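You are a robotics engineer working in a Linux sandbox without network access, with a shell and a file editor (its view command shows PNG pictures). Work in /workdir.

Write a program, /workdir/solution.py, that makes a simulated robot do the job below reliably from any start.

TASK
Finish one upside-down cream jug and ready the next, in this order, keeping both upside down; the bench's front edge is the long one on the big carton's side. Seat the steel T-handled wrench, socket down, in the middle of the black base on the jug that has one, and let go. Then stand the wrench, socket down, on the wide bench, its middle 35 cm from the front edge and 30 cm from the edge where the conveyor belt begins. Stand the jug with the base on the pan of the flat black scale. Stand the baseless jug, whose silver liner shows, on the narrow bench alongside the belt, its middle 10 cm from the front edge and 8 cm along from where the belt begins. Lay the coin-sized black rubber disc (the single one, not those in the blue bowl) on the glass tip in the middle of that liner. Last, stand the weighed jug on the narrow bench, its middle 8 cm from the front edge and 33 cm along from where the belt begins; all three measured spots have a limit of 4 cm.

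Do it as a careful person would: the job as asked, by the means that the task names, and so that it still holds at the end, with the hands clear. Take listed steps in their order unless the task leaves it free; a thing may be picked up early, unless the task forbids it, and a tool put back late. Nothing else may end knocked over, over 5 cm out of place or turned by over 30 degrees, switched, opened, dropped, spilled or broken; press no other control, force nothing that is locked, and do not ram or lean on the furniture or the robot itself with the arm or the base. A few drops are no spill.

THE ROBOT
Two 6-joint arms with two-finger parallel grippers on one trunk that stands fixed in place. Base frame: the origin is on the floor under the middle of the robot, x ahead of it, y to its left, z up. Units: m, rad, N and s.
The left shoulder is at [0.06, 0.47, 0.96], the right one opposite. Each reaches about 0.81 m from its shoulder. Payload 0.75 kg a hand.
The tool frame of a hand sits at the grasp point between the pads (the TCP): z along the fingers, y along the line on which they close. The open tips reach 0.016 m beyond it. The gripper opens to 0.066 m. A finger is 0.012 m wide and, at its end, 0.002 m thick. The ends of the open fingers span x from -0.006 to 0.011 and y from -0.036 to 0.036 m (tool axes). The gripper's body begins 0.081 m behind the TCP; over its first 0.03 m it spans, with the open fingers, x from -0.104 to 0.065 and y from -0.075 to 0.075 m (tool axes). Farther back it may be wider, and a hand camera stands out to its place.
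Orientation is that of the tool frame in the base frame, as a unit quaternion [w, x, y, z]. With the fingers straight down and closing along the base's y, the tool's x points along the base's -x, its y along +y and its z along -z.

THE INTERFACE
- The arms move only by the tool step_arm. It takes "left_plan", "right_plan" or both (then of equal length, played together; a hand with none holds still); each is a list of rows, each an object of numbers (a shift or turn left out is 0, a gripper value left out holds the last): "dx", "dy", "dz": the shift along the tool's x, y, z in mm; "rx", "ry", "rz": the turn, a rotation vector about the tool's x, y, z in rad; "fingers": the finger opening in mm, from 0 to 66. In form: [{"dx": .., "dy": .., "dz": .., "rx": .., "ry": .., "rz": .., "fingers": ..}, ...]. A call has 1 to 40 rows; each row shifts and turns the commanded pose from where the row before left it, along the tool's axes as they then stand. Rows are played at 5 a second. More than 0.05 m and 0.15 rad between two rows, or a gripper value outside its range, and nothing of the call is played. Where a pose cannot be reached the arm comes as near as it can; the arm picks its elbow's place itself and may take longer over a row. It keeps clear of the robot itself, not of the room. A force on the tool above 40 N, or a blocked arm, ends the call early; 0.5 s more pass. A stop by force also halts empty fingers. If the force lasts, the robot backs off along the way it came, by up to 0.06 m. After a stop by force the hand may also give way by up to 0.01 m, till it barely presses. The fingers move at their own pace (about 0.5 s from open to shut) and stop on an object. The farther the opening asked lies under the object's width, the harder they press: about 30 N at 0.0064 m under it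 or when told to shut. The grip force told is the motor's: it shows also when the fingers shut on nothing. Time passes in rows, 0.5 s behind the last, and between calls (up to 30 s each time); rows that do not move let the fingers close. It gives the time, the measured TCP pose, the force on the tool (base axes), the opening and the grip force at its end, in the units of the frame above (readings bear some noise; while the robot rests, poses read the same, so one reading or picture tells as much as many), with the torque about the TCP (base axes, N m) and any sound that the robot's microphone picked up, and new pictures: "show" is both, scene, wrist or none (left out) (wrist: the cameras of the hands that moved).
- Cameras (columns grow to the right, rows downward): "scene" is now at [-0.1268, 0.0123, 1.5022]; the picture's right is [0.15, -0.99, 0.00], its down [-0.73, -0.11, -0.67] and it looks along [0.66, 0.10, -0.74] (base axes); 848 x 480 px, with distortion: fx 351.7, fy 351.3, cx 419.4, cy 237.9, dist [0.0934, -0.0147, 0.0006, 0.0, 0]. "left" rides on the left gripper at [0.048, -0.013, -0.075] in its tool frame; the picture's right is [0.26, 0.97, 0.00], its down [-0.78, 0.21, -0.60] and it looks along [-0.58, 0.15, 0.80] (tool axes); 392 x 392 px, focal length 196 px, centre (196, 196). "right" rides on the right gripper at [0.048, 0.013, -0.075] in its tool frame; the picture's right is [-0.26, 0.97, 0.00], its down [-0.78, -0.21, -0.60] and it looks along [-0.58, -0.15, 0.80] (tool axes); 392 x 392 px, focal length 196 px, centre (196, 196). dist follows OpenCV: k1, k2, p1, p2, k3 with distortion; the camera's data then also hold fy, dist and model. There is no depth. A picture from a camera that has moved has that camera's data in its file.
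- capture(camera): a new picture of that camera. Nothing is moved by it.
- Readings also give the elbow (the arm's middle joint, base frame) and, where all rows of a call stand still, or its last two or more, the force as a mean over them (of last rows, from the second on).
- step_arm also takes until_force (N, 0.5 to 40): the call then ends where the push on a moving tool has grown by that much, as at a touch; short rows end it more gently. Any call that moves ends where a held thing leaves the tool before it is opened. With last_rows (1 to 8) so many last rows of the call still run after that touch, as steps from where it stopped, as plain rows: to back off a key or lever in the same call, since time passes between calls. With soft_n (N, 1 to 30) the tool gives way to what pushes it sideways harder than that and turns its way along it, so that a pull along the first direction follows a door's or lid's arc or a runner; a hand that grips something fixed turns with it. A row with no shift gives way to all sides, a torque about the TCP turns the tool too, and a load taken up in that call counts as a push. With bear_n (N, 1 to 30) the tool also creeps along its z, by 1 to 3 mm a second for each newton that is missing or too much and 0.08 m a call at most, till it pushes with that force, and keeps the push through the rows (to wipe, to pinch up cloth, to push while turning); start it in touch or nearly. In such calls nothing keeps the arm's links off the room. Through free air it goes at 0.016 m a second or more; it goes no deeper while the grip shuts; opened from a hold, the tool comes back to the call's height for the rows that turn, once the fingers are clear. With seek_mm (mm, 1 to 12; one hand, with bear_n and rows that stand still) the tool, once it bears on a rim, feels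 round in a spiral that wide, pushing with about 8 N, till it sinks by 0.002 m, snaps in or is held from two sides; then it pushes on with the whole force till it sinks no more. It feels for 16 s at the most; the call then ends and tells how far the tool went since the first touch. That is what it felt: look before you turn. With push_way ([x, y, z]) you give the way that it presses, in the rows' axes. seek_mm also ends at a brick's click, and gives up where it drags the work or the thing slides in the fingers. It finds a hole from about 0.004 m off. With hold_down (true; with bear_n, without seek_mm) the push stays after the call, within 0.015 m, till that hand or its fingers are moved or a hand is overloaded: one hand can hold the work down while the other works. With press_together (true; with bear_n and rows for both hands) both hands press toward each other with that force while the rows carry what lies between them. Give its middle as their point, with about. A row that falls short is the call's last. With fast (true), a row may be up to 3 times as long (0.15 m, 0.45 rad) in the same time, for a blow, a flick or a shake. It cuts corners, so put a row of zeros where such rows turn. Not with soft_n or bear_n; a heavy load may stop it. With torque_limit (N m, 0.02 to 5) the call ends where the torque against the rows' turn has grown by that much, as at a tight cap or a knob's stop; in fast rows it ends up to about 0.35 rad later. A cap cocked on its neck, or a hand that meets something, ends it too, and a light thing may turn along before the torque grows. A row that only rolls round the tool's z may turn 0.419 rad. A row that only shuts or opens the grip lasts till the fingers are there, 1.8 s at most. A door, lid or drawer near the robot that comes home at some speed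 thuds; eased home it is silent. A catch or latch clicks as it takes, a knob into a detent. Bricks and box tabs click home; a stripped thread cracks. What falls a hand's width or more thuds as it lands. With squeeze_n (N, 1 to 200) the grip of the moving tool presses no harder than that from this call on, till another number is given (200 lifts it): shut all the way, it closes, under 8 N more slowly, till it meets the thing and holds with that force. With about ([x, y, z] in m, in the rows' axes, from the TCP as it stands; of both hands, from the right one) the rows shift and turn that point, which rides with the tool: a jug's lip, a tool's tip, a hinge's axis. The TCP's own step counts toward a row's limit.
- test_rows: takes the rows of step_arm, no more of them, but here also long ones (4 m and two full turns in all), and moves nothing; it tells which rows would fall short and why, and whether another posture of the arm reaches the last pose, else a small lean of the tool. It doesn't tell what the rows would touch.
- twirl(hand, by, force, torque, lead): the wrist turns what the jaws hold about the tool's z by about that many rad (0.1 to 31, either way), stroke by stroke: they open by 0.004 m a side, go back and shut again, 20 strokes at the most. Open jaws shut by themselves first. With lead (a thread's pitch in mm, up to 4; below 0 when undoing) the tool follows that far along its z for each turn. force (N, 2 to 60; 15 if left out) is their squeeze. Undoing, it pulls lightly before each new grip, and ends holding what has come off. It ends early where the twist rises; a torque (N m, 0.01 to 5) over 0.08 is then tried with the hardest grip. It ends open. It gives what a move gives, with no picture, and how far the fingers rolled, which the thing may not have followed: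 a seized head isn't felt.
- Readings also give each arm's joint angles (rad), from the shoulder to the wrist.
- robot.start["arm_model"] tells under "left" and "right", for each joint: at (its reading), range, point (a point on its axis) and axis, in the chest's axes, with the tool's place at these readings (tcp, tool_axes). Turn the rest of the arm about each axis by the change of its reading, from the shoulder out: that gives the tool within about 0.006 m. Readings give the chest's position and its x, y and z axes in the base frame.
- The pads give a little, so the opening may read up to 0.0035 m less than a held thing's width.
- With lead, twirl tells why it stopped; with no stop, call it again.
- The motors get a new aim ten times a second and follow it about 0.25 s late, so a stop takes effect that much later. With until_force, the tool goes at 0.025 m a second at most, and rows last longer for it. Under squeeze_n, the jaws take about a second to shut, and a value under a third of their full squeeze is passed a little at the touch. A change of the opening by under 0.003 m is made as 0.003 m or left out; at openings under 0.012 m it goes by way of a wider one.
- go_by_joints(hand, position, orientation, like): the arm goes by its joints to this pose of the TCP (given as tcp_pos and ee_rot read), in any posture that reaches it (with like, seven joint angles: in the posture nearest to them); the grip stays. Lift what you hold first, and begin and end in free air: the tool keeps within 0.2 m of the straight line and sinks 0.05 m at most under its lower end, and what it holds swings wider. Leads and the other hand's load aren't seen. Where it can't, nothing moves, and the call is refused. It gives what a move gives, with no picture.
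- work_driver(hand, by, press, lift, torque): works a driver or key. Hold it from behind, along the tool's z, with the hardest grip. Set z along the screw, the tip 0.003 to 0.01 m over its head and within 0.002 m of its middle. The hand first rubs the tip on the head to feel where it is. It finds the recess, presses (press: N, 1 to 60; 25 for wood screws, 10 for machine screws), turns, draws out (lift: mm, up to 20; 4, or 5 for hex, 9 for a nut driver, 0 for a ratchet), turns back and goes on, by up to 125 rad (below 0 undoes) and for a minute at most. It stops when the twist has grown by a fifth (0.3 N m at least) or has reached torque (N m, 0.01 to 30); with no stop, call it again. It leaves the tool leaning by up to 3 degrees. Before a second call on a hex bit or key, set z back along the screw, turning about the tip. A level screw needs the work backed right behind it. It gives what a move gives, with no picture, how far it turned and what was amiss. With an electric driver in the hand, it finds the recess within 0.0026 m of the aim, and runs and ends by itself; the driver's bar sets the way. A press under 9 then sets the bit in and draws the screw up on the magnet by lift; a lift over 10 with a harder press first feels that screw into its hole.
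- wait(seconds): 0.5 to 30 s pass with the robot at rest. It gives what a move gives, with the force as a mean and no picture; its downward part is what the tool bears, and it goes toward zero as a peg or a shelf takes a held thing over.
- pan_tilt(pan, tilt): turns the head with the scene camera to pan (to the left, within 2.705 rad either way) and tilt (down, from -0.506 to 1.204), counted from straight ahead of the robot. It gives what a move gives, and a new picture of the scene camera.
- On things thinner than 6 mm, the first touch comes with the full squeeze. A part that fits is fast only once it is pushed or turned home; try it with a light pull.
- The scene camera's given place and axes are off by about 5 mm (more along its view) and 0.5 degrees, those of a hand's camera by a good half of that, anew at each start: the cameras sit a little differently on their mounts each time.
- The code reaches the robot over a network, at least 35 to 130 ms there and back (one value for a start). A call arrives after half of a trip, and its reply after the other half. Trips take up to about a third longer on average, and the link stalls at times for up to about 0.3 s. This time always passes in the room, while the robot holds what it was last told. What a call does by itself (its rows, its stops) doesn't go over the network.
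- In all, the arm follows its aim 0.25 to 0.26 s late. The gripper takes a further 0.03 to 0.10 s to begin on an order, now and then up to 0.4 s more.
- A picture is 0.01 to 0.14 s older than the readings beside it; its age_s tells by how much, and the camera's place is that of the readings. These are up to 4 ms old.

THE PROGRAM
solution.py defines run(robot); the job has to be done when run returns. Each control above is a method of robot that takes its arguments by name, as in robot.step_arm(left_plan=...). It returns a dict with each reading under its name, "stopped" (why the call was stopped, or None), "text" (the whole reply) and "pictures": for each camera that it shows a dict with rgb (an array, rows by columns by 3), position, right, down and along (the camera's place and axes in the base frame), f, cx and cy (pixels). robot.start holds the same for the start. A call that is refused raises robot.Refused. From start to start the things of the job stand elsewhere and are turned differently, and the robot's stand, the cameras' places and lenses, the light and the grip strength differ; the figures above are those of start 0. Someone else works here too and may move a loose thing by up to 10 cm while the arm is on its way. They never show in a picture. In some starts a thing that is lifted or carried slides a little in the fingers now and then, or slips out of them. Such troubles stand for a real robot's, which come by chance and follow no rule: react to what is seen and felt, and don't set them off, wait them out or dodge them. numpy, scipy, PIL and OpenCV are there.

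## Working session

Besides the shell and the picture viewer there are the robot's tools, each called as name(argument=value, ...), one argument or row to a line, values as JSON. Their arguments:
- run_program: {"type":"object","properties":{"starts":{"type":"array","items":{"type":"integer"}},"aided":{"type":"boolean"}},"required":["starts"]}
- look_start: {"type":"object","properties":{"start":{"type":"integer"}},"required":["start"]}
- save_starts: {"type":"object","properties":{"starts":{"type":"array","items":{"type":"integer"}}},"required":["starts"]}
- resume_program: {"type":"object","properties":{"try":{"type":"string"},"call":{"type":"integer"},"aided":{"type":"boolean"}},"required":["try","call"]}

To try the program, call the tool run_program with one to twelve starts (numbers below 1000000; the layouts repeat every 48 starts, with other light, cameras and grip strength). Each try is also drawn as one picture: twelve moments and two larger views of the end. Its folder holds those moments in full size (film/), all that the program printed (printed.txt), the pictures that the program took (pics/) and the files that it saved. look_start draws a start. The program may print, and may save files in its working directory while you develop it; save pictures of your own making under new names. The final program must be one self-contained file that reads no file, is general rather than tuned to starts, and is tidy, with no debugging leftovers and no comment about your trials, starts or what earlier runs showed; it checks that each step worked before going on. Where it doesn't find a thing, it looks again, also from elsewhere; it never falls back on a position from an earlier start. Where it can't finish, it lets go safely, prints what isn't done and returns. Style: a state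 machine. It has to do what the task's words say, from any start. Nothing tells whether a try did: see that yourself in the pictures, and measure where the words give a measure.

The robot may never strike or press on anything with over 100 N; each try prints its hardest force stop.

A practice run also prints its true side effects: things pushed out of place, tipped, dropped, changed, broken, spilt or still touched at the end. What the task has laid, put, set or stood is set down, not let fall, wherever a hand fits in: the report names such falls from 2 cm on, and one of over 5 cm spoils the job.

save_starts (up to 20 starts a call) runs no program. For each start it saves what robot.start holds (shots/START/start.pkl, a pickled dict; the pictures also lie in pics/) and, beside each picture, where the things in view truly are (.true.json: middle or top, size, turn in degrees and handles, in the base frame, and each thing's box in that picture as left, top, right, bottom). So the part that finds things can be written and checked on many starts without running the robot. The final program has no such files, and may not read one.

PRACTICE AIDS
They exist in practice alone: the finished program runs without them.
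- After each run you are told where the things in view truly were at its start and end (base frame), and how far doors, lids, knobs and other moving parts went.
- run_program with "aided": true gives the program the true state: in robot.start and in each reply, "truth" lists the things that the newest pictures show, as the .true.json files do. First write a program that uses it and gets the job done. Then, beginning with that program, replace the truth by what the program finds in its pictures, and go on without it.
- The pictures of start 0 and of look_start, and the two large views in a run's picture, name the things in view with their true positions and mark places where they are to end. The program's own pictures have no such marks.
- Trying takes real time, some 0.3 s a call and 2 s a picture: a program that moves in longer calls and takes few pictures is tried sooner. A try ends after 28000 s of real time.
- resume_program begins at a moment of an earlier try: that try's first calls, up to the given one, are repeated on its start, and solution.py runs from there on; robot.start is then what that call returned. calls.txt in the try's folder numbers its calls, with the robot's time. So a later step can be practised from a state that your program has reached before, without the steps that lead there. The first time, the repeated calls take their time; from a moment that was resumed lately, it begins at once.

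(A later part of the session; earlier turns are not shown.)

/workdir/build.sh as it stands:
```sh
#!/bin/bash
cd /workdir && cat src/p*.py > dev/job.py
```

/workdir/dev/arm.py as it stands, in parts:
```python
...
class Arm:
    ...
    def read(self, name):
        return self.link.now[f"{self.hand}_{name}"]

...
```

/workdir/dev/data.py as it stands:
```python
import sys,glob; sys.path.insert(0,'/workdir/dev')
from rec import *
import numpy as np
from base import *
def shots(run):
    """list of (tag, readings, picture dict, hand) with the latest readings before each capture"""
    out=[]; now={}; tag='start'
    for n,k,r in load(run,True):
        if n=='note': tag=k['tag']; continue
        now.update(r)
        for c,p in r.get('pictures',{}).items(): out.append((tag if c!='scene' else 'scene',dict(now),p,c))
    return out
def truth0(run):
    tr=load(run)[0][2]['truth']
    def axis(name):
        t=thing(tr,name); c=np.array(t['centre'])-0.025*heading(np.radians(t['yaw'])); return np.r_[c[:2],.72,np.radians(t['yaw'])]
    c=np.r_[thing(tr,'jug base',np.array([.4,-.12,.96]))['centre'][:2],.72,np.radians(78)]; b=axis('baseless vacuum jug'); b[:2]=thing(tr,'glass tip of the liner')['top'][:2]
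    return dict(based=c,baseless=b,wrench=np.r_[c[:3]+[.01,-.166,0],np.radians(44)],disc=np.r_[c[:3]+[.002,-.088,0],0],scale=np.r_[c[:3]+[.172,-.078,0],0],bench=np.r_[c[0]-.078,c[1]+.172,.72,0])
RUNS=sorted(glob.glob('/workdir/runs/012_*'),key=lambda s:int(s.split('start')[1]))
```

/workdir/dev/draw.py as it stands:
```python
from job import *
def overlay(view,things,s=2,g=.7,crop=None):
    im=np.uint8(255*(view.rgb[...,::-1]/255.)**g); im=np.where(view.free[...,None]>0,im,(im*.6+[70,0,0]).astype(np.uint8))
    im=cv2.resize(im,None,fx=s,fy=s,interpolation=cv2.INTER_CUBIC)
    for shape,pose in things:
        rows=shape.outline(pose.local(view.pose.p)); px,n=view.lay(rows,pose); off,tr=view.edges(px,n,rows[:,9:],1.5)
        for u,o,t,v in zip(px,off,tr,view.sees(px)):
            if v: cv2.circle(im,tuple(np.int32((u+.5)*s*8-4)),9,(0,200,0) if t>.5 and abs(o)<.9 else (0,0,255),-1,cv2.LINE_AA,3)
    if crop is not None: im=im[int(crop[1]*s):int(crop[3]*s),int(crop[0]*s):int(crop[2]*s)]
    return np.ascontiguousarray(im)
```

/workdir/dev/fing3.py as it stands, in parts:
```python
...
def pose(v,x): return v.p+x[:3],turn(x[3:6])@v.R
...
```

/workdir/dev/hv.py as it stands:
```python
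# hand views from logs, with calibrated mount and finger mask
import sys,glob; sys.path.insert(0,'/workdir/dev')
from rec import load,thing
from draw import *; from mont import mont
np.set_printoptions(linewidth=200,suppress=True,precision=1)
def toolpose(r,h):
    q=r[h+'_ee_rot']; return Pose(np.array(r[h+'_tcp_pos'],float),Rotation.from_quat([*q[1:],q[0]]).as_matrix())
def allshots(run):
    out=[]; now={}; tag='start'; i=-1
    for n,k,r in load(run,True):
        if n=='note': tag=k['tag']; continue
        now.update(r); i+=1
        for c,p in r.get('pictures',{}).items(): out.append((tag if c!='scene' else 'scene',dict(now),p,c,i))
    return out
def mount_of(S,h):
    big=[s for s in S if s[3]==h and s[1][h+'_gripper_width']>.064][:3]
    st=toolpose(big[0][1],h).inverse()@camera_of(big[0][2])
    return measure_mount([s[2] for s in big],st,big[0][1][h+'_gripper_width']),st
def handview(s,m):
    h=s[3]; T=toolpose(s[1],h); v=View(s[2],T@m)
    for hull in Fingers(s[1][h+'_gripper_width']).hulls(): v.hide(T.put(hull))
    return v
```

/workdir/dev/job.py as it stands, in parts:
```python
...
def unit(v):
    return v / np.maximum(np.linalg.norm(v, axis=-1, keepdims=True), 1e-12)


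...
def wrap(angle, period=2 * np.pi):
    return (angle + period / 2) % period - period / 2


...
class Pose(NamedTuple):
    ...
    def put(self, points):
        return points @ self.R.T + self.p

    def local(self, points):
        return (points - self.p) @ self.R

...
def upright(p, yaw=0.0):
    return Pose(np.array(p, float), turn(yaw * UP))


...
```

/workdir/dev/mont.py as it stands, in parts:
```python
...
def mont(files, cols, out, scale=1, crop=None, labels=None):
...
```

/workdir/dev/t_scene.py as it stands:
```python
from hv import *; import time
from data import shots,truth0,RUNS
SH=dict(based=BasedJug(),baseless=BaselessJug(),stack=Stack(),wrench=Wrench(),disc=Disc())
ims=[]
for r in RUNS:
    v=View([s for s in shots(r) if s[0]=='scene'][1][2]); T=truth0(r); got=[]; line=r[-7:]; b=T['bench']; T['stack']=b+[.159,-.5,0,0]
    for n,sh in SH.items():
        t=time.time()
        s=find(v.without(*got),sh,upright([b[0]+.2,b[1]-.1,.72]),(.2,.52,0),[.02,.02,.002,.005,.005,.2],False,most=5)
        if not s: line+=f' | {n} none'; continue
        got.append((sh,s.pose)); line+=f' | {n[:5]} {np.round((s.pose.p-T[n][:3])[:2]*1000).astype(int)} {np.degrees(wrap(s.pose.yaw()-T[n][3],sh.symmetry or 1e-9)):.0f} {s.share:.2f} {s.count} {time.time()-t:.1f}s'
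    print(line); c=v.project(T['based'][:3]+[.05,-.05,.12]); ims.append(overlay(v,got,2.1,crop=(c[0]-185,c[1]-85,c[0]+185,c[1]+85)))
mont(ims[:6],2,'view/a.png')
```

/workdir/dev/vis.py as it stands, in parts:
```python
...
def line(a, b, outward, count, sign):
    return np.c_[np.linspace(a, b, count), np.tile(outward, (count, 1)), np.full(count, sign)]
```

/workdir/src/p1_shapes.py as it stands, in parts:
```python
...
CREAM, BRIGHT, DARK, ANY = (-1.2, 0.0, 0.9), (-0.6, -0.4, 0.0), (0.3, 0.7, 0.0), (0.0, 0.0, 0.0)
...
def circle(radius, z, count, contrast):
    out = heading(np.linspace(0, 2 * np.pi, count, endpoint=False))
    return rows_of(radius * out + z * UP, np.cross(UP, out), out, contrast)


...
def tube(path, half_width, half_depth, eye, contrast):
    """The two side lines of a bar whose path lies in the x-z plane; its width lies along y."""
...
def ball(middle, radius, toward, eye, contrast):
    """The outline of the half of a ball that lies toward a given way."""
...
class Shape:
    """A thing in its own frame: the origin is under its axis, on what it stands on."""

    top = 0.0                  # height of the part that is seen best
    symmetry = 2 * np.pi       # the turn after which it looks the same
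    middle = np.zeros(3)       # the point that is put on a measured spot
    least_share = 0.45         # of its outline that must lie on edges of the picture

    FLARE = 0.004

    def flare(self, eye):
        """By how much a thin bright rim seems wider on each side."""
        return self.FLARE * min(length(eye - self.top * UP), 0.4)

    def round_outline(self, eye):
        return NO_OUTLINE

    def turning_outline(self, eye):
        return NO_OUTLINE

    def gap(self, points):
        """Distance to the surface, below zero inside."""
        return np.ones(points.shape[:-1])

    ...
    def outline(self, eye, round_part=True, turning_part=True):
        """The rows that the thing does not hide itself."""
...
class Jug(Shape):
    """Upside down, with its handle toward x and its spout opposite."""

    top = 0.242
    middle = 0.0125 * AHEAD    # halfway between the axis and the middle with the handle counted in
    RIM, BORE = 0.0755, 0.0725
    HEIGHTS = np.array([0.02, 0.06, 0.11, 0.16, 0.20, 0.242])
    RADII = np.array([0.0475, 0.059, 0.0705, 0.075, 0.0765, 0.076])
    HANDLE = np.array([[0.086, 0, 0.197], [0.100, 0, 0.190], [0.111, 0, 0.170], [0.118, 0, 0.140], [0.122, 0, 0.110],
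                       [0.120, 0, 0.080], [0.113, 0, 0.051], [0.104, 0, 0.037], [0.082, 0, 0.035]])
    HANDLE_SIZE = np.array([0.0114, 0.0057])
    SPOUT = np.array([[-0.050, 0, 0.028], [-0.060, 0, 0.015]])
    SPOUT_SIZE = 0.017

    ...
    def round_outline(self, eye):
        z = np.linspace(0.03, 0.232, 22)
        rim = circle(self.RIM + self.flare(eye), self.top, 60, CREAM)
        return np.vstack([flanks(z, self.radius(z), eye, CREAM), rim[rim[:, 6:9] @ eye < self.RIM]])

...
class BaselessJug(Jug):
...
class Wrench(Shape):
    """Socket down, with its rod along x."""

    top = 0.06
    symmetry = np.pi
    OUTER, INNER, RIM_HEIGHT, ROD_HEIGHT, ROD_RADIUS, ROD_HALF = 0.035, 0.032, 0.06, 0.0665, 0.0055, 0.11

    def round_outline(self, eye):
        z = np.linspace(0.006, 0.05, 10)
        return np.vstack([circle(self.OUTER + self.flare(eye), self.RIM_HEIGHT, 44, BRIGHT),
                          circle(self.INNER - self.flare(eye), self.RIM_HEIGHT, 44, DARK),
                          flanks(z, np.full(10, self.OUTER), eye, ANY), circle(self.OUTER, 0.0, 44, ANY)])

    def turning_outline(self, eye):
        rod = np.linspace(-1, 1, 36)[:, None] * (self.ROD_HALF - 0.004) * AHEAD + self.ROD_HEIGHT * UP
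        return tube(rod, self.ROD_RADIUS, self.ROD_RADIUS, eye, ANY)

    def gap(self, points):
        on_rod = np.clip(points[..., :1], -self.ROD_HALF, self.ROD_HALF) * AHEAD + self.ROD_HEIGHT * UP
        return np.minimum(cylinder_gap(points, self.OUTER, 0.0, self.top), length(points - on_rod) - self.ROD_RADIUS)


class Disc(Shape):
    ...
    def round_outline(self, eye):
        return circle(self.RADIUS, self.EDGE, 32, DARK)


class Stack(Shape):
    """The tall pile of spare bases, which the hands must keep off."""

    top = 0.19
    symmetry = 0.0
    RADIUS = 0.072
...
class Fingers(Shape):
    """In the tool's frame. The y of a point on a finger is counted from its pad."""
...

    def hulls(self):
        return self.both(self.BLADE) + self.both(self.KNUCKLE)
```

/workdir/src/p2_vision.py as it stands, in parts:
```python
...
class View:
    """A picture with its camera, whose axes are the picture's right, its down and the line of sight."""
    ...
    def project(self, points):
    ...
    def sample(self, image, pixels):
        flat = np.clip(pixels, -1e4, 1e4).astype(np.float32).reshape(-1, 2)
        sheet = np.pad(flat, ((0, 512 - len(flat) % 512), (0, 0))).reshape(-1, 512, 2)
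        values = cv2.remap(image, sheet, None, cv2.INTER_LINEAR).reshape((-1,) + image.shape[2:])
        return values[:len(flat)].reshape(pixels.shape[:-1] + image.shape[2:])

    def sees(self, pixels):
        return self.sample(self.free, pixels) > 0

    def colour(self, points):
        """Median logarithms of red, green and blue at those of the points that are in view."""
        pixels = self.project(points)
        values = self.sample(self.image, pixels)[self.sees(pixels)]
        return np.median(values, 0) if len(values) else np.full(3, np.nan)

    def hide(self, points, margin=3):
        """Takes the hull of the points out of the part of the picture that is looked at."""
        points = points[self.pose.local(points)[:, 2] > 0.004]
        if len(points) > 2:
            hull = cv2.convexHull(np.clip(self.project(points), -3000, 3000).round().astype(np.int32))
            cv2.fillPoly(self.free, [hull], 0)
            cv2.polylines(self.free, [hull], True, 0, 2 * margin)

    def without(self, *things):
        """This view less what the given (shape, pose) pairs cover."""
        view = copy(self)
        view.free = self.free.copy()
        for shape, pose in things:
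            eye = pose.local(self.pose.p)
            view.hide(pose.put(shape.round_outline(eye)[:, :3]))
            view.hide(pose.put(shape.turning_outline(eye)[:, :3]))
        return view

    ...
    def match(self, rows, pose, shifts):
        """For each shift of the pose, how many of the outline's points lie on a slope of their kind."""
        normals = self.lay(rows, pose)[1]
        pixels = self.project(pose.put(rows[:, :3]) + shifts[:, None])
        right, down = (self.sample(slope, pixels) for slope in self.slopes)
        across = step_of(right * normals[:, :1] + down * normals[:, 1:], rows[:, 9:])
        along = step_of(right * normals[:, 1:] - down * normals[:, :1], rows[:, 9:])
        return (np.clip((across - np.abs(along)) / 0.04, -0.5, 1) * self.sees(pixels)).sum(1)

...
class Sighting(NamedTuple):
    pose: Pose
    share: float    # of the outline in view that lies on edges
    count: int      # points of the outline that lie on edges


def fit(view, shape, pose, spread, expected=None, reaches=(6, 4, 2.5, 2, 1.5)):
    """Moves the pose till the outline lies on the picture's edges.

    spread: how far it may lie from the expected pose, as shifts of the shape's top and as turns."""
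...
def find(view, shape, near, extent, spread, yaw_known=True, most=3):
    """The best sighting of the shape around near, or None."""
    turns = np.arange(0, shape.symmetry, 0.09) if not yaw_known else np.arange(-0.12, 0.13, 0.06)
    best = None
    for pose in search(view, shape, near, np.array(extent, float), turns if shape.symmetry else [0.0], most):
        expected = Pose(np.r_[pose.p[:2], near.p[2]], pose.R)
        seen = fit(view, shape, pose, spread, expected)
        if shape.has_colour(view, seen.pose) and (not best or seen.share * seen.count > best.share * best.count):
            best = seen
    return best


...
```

```bash
cd /workdir && python3 - <<'E'
s=open('src/p1_shapes.py').read()
def rep(a,b):
    global s
    assert a in s,a
    s=s.replace(a,b)
rep('''    FLARE = 0.004

''','')
rep("return self.FLARE * min(","return 0.003 * min(")
rep("RIM, BORE = 0.0755, 0.0725","RIM, BORE = 0.0758, 0.0725")
rep("0.035, 0.032, 0.06, 0.0665, 0.0055, 0.11","0.035, 0.0324, 0.06, 0.0665, 0.0055, 0.11")
rep('''    def gap(self, points):
        """Distance''','''    def hulls(self, eye):
        """Sets of points whose hulls together cover it."""
        return [self.round_outline(eye)[:, :3], self.turning_outline(eye)[:, :3]]

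    def gap(self, points):
        """Distance''')
rep('''    def turning_outline(self, eye):
        handle = np.vstack([np.linspace(a, b, 3, endpoint=False) for a, b in zip(self.HANDLE, self.HANDLE[1:])])
        return np.vstack([tube(handle, *self.HANDLE_SIZE, eye, CREAM),
                          tube(np.linspace(*self.SPOUT, 5), self.SPOUT_SIZE, self.SPOUT_SIZE, eye, CREAM),
                          ball(self.SPOUT[1], self.SPOUT_SIZE, unit(self.SPOUT[1] - self.SPOUT[0]), eye, CREAM)])
''','''    def handle(self, eye):
        path = np.vstack([np.linspace(a, b, 3, endpoint=False) for a, b in zip(self.HANDLE, self.HANDLE[1:])])
        return tube(path, *self.HANDLE_SIZE, eye, CREAM)

    def spout(self, eye):
        return np.vstack([tube(np.linspace(*self.SPOUT, 5), self.SPOUT_SIZE, self.SPOUT_SIZE, eye, CREAM),
                          ball(self.SPOUT[1], self.SPOUT_SIZE, unit(self.SPOUT[1] - self.SPOUT[0]), eye, CREAM)])

    def turning_outline(self, eye):
        """Handle and spout, less what runs along the body's outline; before the body they are cream on cream."""
        rows = np.vstack([self.handle(eye), self.spout(eye)])
        sight = rows[:, None, :3] + unit(eye - rows[:, :3])[:, None] * np.linspace(-0.2, 0.25, 46)[:, None]
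        passes = Jug.gap(self, sight).min(1)
        rows[passes < 0, 9:] = ANY
        return rows[np.abs(passes) > 0.006]

    def hulls(self, eye):
        return [part(eye)[:, :3] for part in (self.round_outline, self.handle, self.spout)]
''')
rep('''        return circle(self.RADIUS, self.EDGE, 32, DARK)
''','''        return circle(self.RADIUS, self.EDGE, 32, DARK)

    def has_colour(self, view, pose):
        """Black and not green, with brighter things all round it."""
        own = view.colour(pose.put(np.vstack([circle(r, self.top, 16, ANY)[:, :3] for r in (0.005, 0.01)])))
        around = view.colours(pose.put(np.vstack([circle(r, 0.0, 24, ANY)[:, :3] for r in (0.021, 0.03)])))
        return len(around) > 15 and np.mean(around[:, 1] > own[1] + 0.3) > 0.75 and own[1] - own[0] < 0.25
''')
rep("    def hulls(self):\n        return self.both","    def hulls(self, eye):\n        return self.both")
open('src/p1_shapes.py','w').write(s)
s=open('src/p2_vision.py').read()
rep('''    def colour(self, points):
        """Median logarithms of red, green and blue at those of the points that are in view."""
        pixels = self.project(points)
        values = self.sample(self.image, pixels)[self.sees(pixels)]
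''','''    def colours(self, points):
        """Logarithms of red, green and blue at those of the points that are in view."""
        pixels = self.project(points)
        return self.sample(self.image, pixels)[self.sees(pixels)]

    def colour(self, points):
        values = self.colours(points)
''')
rep('''            eye = pose.local(self.pose.p)
            view.hide(pose.put(shape.round_outline(eye)[:, :3]))
            view.hide(pose.put(shape.turning_outline(eye)[:, :3]))
''','''            for points in shape.hulls(pose.local(self.pose.p)):
                view.hide(pose.put(points))
''')
rep("def hide(self, points, margin=3)","def hide(self, points)"); rep("2 * margin)","4)")
rep('''        if shape.has_colour(view, seen.pose) and (not best or seen.share * seen.count > best.share * best.count):''','''        if shape.has_colour(view, seen.pose) and (not best or seen.merit() > best.merit()):''')
rep('''    count: int      # points of the outline that lie on edges
''','''    count: int      # points of the outline that lie on edges

    def merit(self):
        """Points on edges count for a sighting, the other points in view against it."""
        return self.count * (1.6 - 0.6 / max(self.share, 0.01))
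''')
open('src/p2_vision.py','w').write(s)
s=open('dev/hv.py').read()
rep("    for hull in Fingers(s[1][h+'_gripper_width']).hulls(): v.hide(T.put(hull))\n    return v","    return v.without((Fingers(s[1][h+'_gripper_width']),T))")
open('dev/hv.py','w').write(s)
E
./build.sh; python3 dev/t_scene.py | cut -d'|' -f1,3,6
cat > dev/t_yaw.py <<'E'
from hv import *; import time
from data import shots,truth0,RUNS
sh=BaselessJug(); ims=[]
for r in RUNS:
    v=View([s for s in shots(r) if s[0]=='scene'][1][2]); T=truth0(r)['baseless']
    s=find(v,sh,upright(T[:3],T[3]),(.03,.03,0),[.02,.02,.002,.005,.005,.2],True); P=s.pose
    A=np.radians(np.arange(0,360,5)); sc=np.array([v.match(sh.outline(upright(P.p,a).local(v.pose.p),round_part=False),upright(P.p,a),np.zeros((1,3)))[0] for a in A])
    d=np.abs(wrap(A-T[3])); print(r[-7:],round(np.degrees(T[3])),'true',sc[d<.15].max().round(1),'other',sc[d>.5].max().round(1),round(np.degrees(wrap(A-T[3])[d>.5][sc[d>.5].argmax()])),s.merit())
    c=v.project(T[:3]+[0,0,.11]); ims.append(overlay(v,[(sh,P)],3,crop=(c[0]-43,c[1]-65,c[0]+43,c[1]+70)))
mont(ims,6,'view/a.png')
E
python3 dev/t_yaw.py
```

```text
_start0 | basel [ 7 -9] -2 0.54 92 1.0s | disc [  3 -10] -0 0.95 19 0.1s
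_start1 | basel [12 -4] -5 0.39 54 1.1s | disc [ 6 -2] -0 1.00 20 0.1s
_start2 | basel [-6 14] 2 0.47 65 1.0s | disc [-4 16] -0 0.94 15 0.1s
_start3 | basel [6 3] 54 0.43 60 1.0s | disc [4 2] 0 0.95 18 0.1s
_start5 | basel [22  7] 0 0.51 87 1.1s | disc [19  6] 0 1.00 16 0.1s
_start6 | basel [-4 -5] 1 0.60 82 1.1s | disc [-2 -6] -0 0.94 15 0.1s
_start7 | basel [-8  1] -0 0.52 89 1.3s | disc [-7  2] -0 0.94 15 0.1s
_start8 | basel [-10   5] 1 0.60 103 1.2s | disc [-8  8] 0 1.00 14 0.1s
_start9 | basel [-1  9] 2 0.63 87 1.3s | disc [ 2 11] 0 0.89 17 0.1s
start10 | basel [-10   0] 3 0.79 109 1.2s | disc [-3  4] -0 1.00 13 0.1s
start11 | basel [ 7 -8] 0 0.46 63 1.1s | disc [ 14 -11] 0 0.90 18 0.1s
start12 | basel [15  3] 59 0.39 57 1.2s | disc [2 1] 0 0.95 18 0.1s
_start0 -173 true 34.7 other 12.5 -127 45.80000000000001
_start1 9 true 11.0 other 8.9 -39 13.800000000000011
_start2 -1 true 12.4 other 9.7 61 14.200000000000014
_start3 -4 true 13.0 other 11.1 64 1.4000000000000115
_start5 178 true 25.2 other 7.7 147 31.40000000000001
_start6 0 true 10.0 other 8.5 55 52.20000000000001
_start7 180 true 33.8 other 10.1 -125 32.40000000000001
_start8 -168 true 30.0 other 7.3 -177 62.20000000000002
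_start9 -14 true 11.6 other 3.3 74 56.40000000000001
start10 -4 true 10.9 other 4.8 -31 93.20000000000002
start11 4 true 10.3 other 6.5 56 17.000000000000014
start12 -4 true 10.4 other 13.3 -36 14.800000000000006
```

View /workdir/view/a.png

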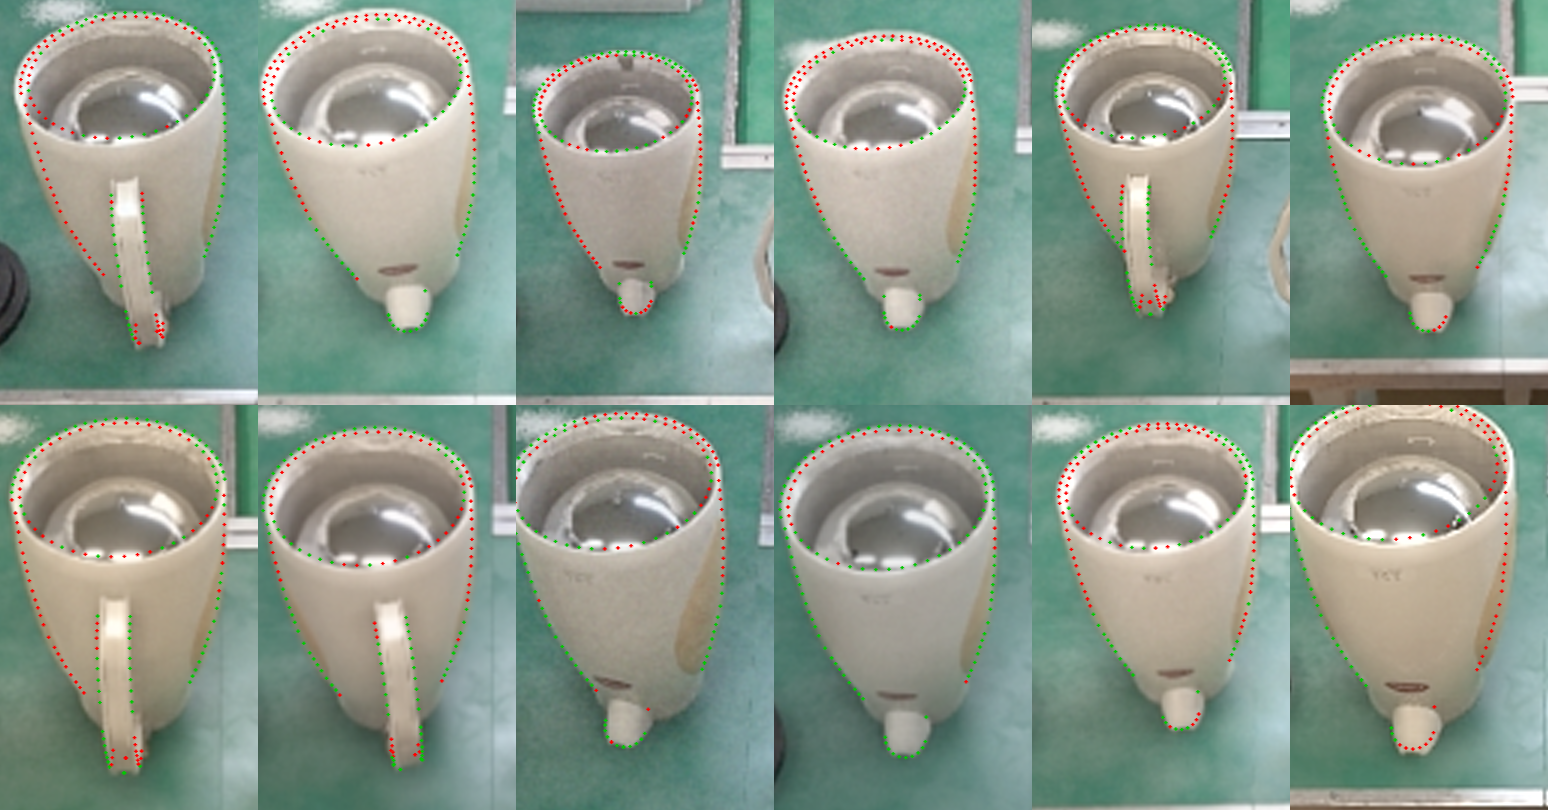

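```bash
cd /workdir && python3 - <<'E'
s=open('src/p2_vision.py').read()
def rep(a,b):
    global s
    assert a in s,a
    s=s.replace(a,b)
rep("return (np.clip((across - np.abs(along)) / 0.04, -0.5, 1) * self.sees(pixels)).sum(1)","return ((np.clip((across - np.abs(along)) / 0.04, -0.3, 1) - 0.25) * self.sees(pixels)).sum(1)")
rep("For each shift of the pose, how many of the outline's points lie on a slope of their kind.","For each shift of the pose, a score for the outline's points lying on slopes of their kind.")
open('src/p2_vision.py','w').write(s)
E
./build.sh; sed -i 's/\[.02,.02,.002,.005,.005,.2\]/[.02,.02,.015,.005,.005,.2]/' dev/t_scene.py dev/t_yaw.py; python3 dev/t_scene.py | cut -c1-220; python3 dev/t_yaw.py
```

```text
_start0 | based [-10  -6] -1 0.79 187 1.9s | basel [-16 -11] 0 0.77 131 1.3s | stack [ 27 -31] 0 0.88 71 0.3s | wrenc [  3 -12] -1 0.84 152 0.7s | disc [  5 -11] -0 0.95 18 0.1s
_start1 | based [-6 -1] -2 0.76 181 2.1s | basel [-10  -7] 1 0.75 104 1.4s | stack [ 24 -20] 0 0.94 76 0.3s | wrenc [ 8 -6] 0 0.75 137 0.7s | disc [ 8 -3] -0 1.00 19 0.1s
_start2 | based [-15  15] -0 0.68 163 2.0s | basel [-25  10] 1 0.85 118 1.4s | stack [21 -3] 0 0.94 77 0.2s | wrenc [ 1 11] -1 0.74 134 0.6s | disc [  89 -369] 0 0.75 24 0.1s
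_start3 | based [-12   4] -1 0.75 179 1.7s | basel [-25   0] 3 0.73 101 1.2s | stack [ 29 -17] -0 0.91 74 0.2s | wrenc [ 6 -2] -0 0.74 134 0.6s | disc [4 2] 0 1.00 18 0.1s
_start5 | based [7 5] -2 0.73 173 1.8s | basel [5 2] 0 0.74 125 1.2s | stack [ 38 -12] -0 0.88 71 0.2s | wrenc [20  3] 1 0.81 142 0.6s | disc [19  6] 0 0.93 13 0.1s
_start6 | based [-9 -5] -1 0.65 154 1.8s | basel [-14  -7] 1 0.76 104 1.2s | stack [ 18 -24] -0 0.84 69 0.2s | wrenc [  2 -10] 1 0.73 128 0.5s | disc [-2 -5] 0 0.93 14 0.1s
_start7 | based [-14   2] -0 0.78 185 1.6s | basel [-22   0] 0 0.72 123 1.1s | stack [ 15 -17] 0 0.87 71 0.2s | wrenc [-4 -1] -1 0.80 141 0.5s | disc [-6  2] 0 0.93 14 0.1s
_start8 | based [-11   5] -1 0.73 173 1.6s | basel [-21   3] 0 0.74 126 1.2s | stack [ 18 -14] -0 0.88 72 0.2s | wrenc [0 1] 1 0.67 119 0.6s | disc [-8  8] 0 1.00 14 0.1s
_start9 | based [-7 10] -2 0.78 186 1.7s | basel [-11   6] 1 0.81 112 1.2s | stack [22 -6] 0 0.91 75 0.3s | wrenc [7 6] -1 0.87 156 0.6s | disc [ 2 10] 0 1.00 18 0.1s
start10 | based [-5  2] -1 0.71 167 1.7s | basel [-14  -1] 3 0.80 111 1.2s | stack [ 18 -14] 0 0.78 64 0.3s | wrenc [ 5 -3] 0 0.74 128 0.6s | disc [-3  4] -0 1.00 13 0.1s
start11 | based [ 1 -8] -1 0.73 174 1.7s | basel [ -8 -11] 2 0.74 102 1.3s | stack [ 33 -27] 0 0.89 72 0.2s | wrenc [ 17 -15] 1 0.72 129 0.6s | disc [ 15 -11] -0 1.00 17 0.1s
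start12 | based [-12   5] -2 0.79 186 1.7s | basel [-14   1] 1 0.81 112 1.2s | stack [ 21 -20] -0 0.71 58 0.2s | wrenc [-1  0] -1 0.88 155 0.6s | disc [2 1] 0 1.00 17 0.1s
_start0 -173 true 12.7 other 7.7 178 107.00000000000001
_start1 9 true 8.2 other -0.4 -39 82.00000000000001
_start2 -1 true 9.8 other -3.9 36 100.60000000000001
_start3 -4 true 9.8 other -2.5 64 81.4
_start5 178 true 13.9 other 7.6 172 89.00000000000001
_start6 0 true 7.5 other 1.7 55 81.0
_start7 180 true 21.4 other 6.9 175 95.80000000000001
_start8 -168 true 14.2 other 6.2 -177 100.60000000000002
_start9 -14 true 8.8 other -3.2 34 96.40000000000002
start10 -4 true 8.2 other 0.1 -31 94.80000000000001
start11 4 true 8.2 other -2.8 51 76.80000000000001
start12 -4 true 8.2 other -0.2 -31 96.40000000000002
```

```bash
cd /workdir && cat > dev/t_rect.py <<'E'
from hv import *
from data import shots,truth0,RUNS
ims=[]
for k in (0,2,4):
    r=RUNS[k]; v=View([s for s in shots(r) if s[0]=='scene'][1][2]); T=truth0(r)
    s=find(v,Wrench(),upright(T['wrench'][:3],T['wrench'][3]),(.03,.03,0),[.02,.02,.002,.005,.005,.2]); b=T['bench'][:3]+(s.pose.p-T['wrench'][:3])*[1,1,0]
    V,U=np.meshgrid(np.arange(250,-270,-1)/1000,np.arange(900,-60,-1)/1000)
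    im=v.sample(v.rgb,v.project(b+np.stack([U,V,0*U],-1)))[...,::-1].copy()
    for u in range(0,900,100): cv2.line(im,(0,900-u),(12,900-u),(0,0,255),1); cv2.line(im,(245,900-u),(255,900-u),(0,0,255),1); cv2.putText(im,str(u),(14,904-u),0,.45,(0,255,255),1)
    for u in range(0,900,20): cv2.circle(im,(250,900-u),1,(0,0,255),-1)
    ims.append(im)
mont(ims,3,'view/a.png')
E
python3 dev/t_rect.py
```

```text
(no output)
```

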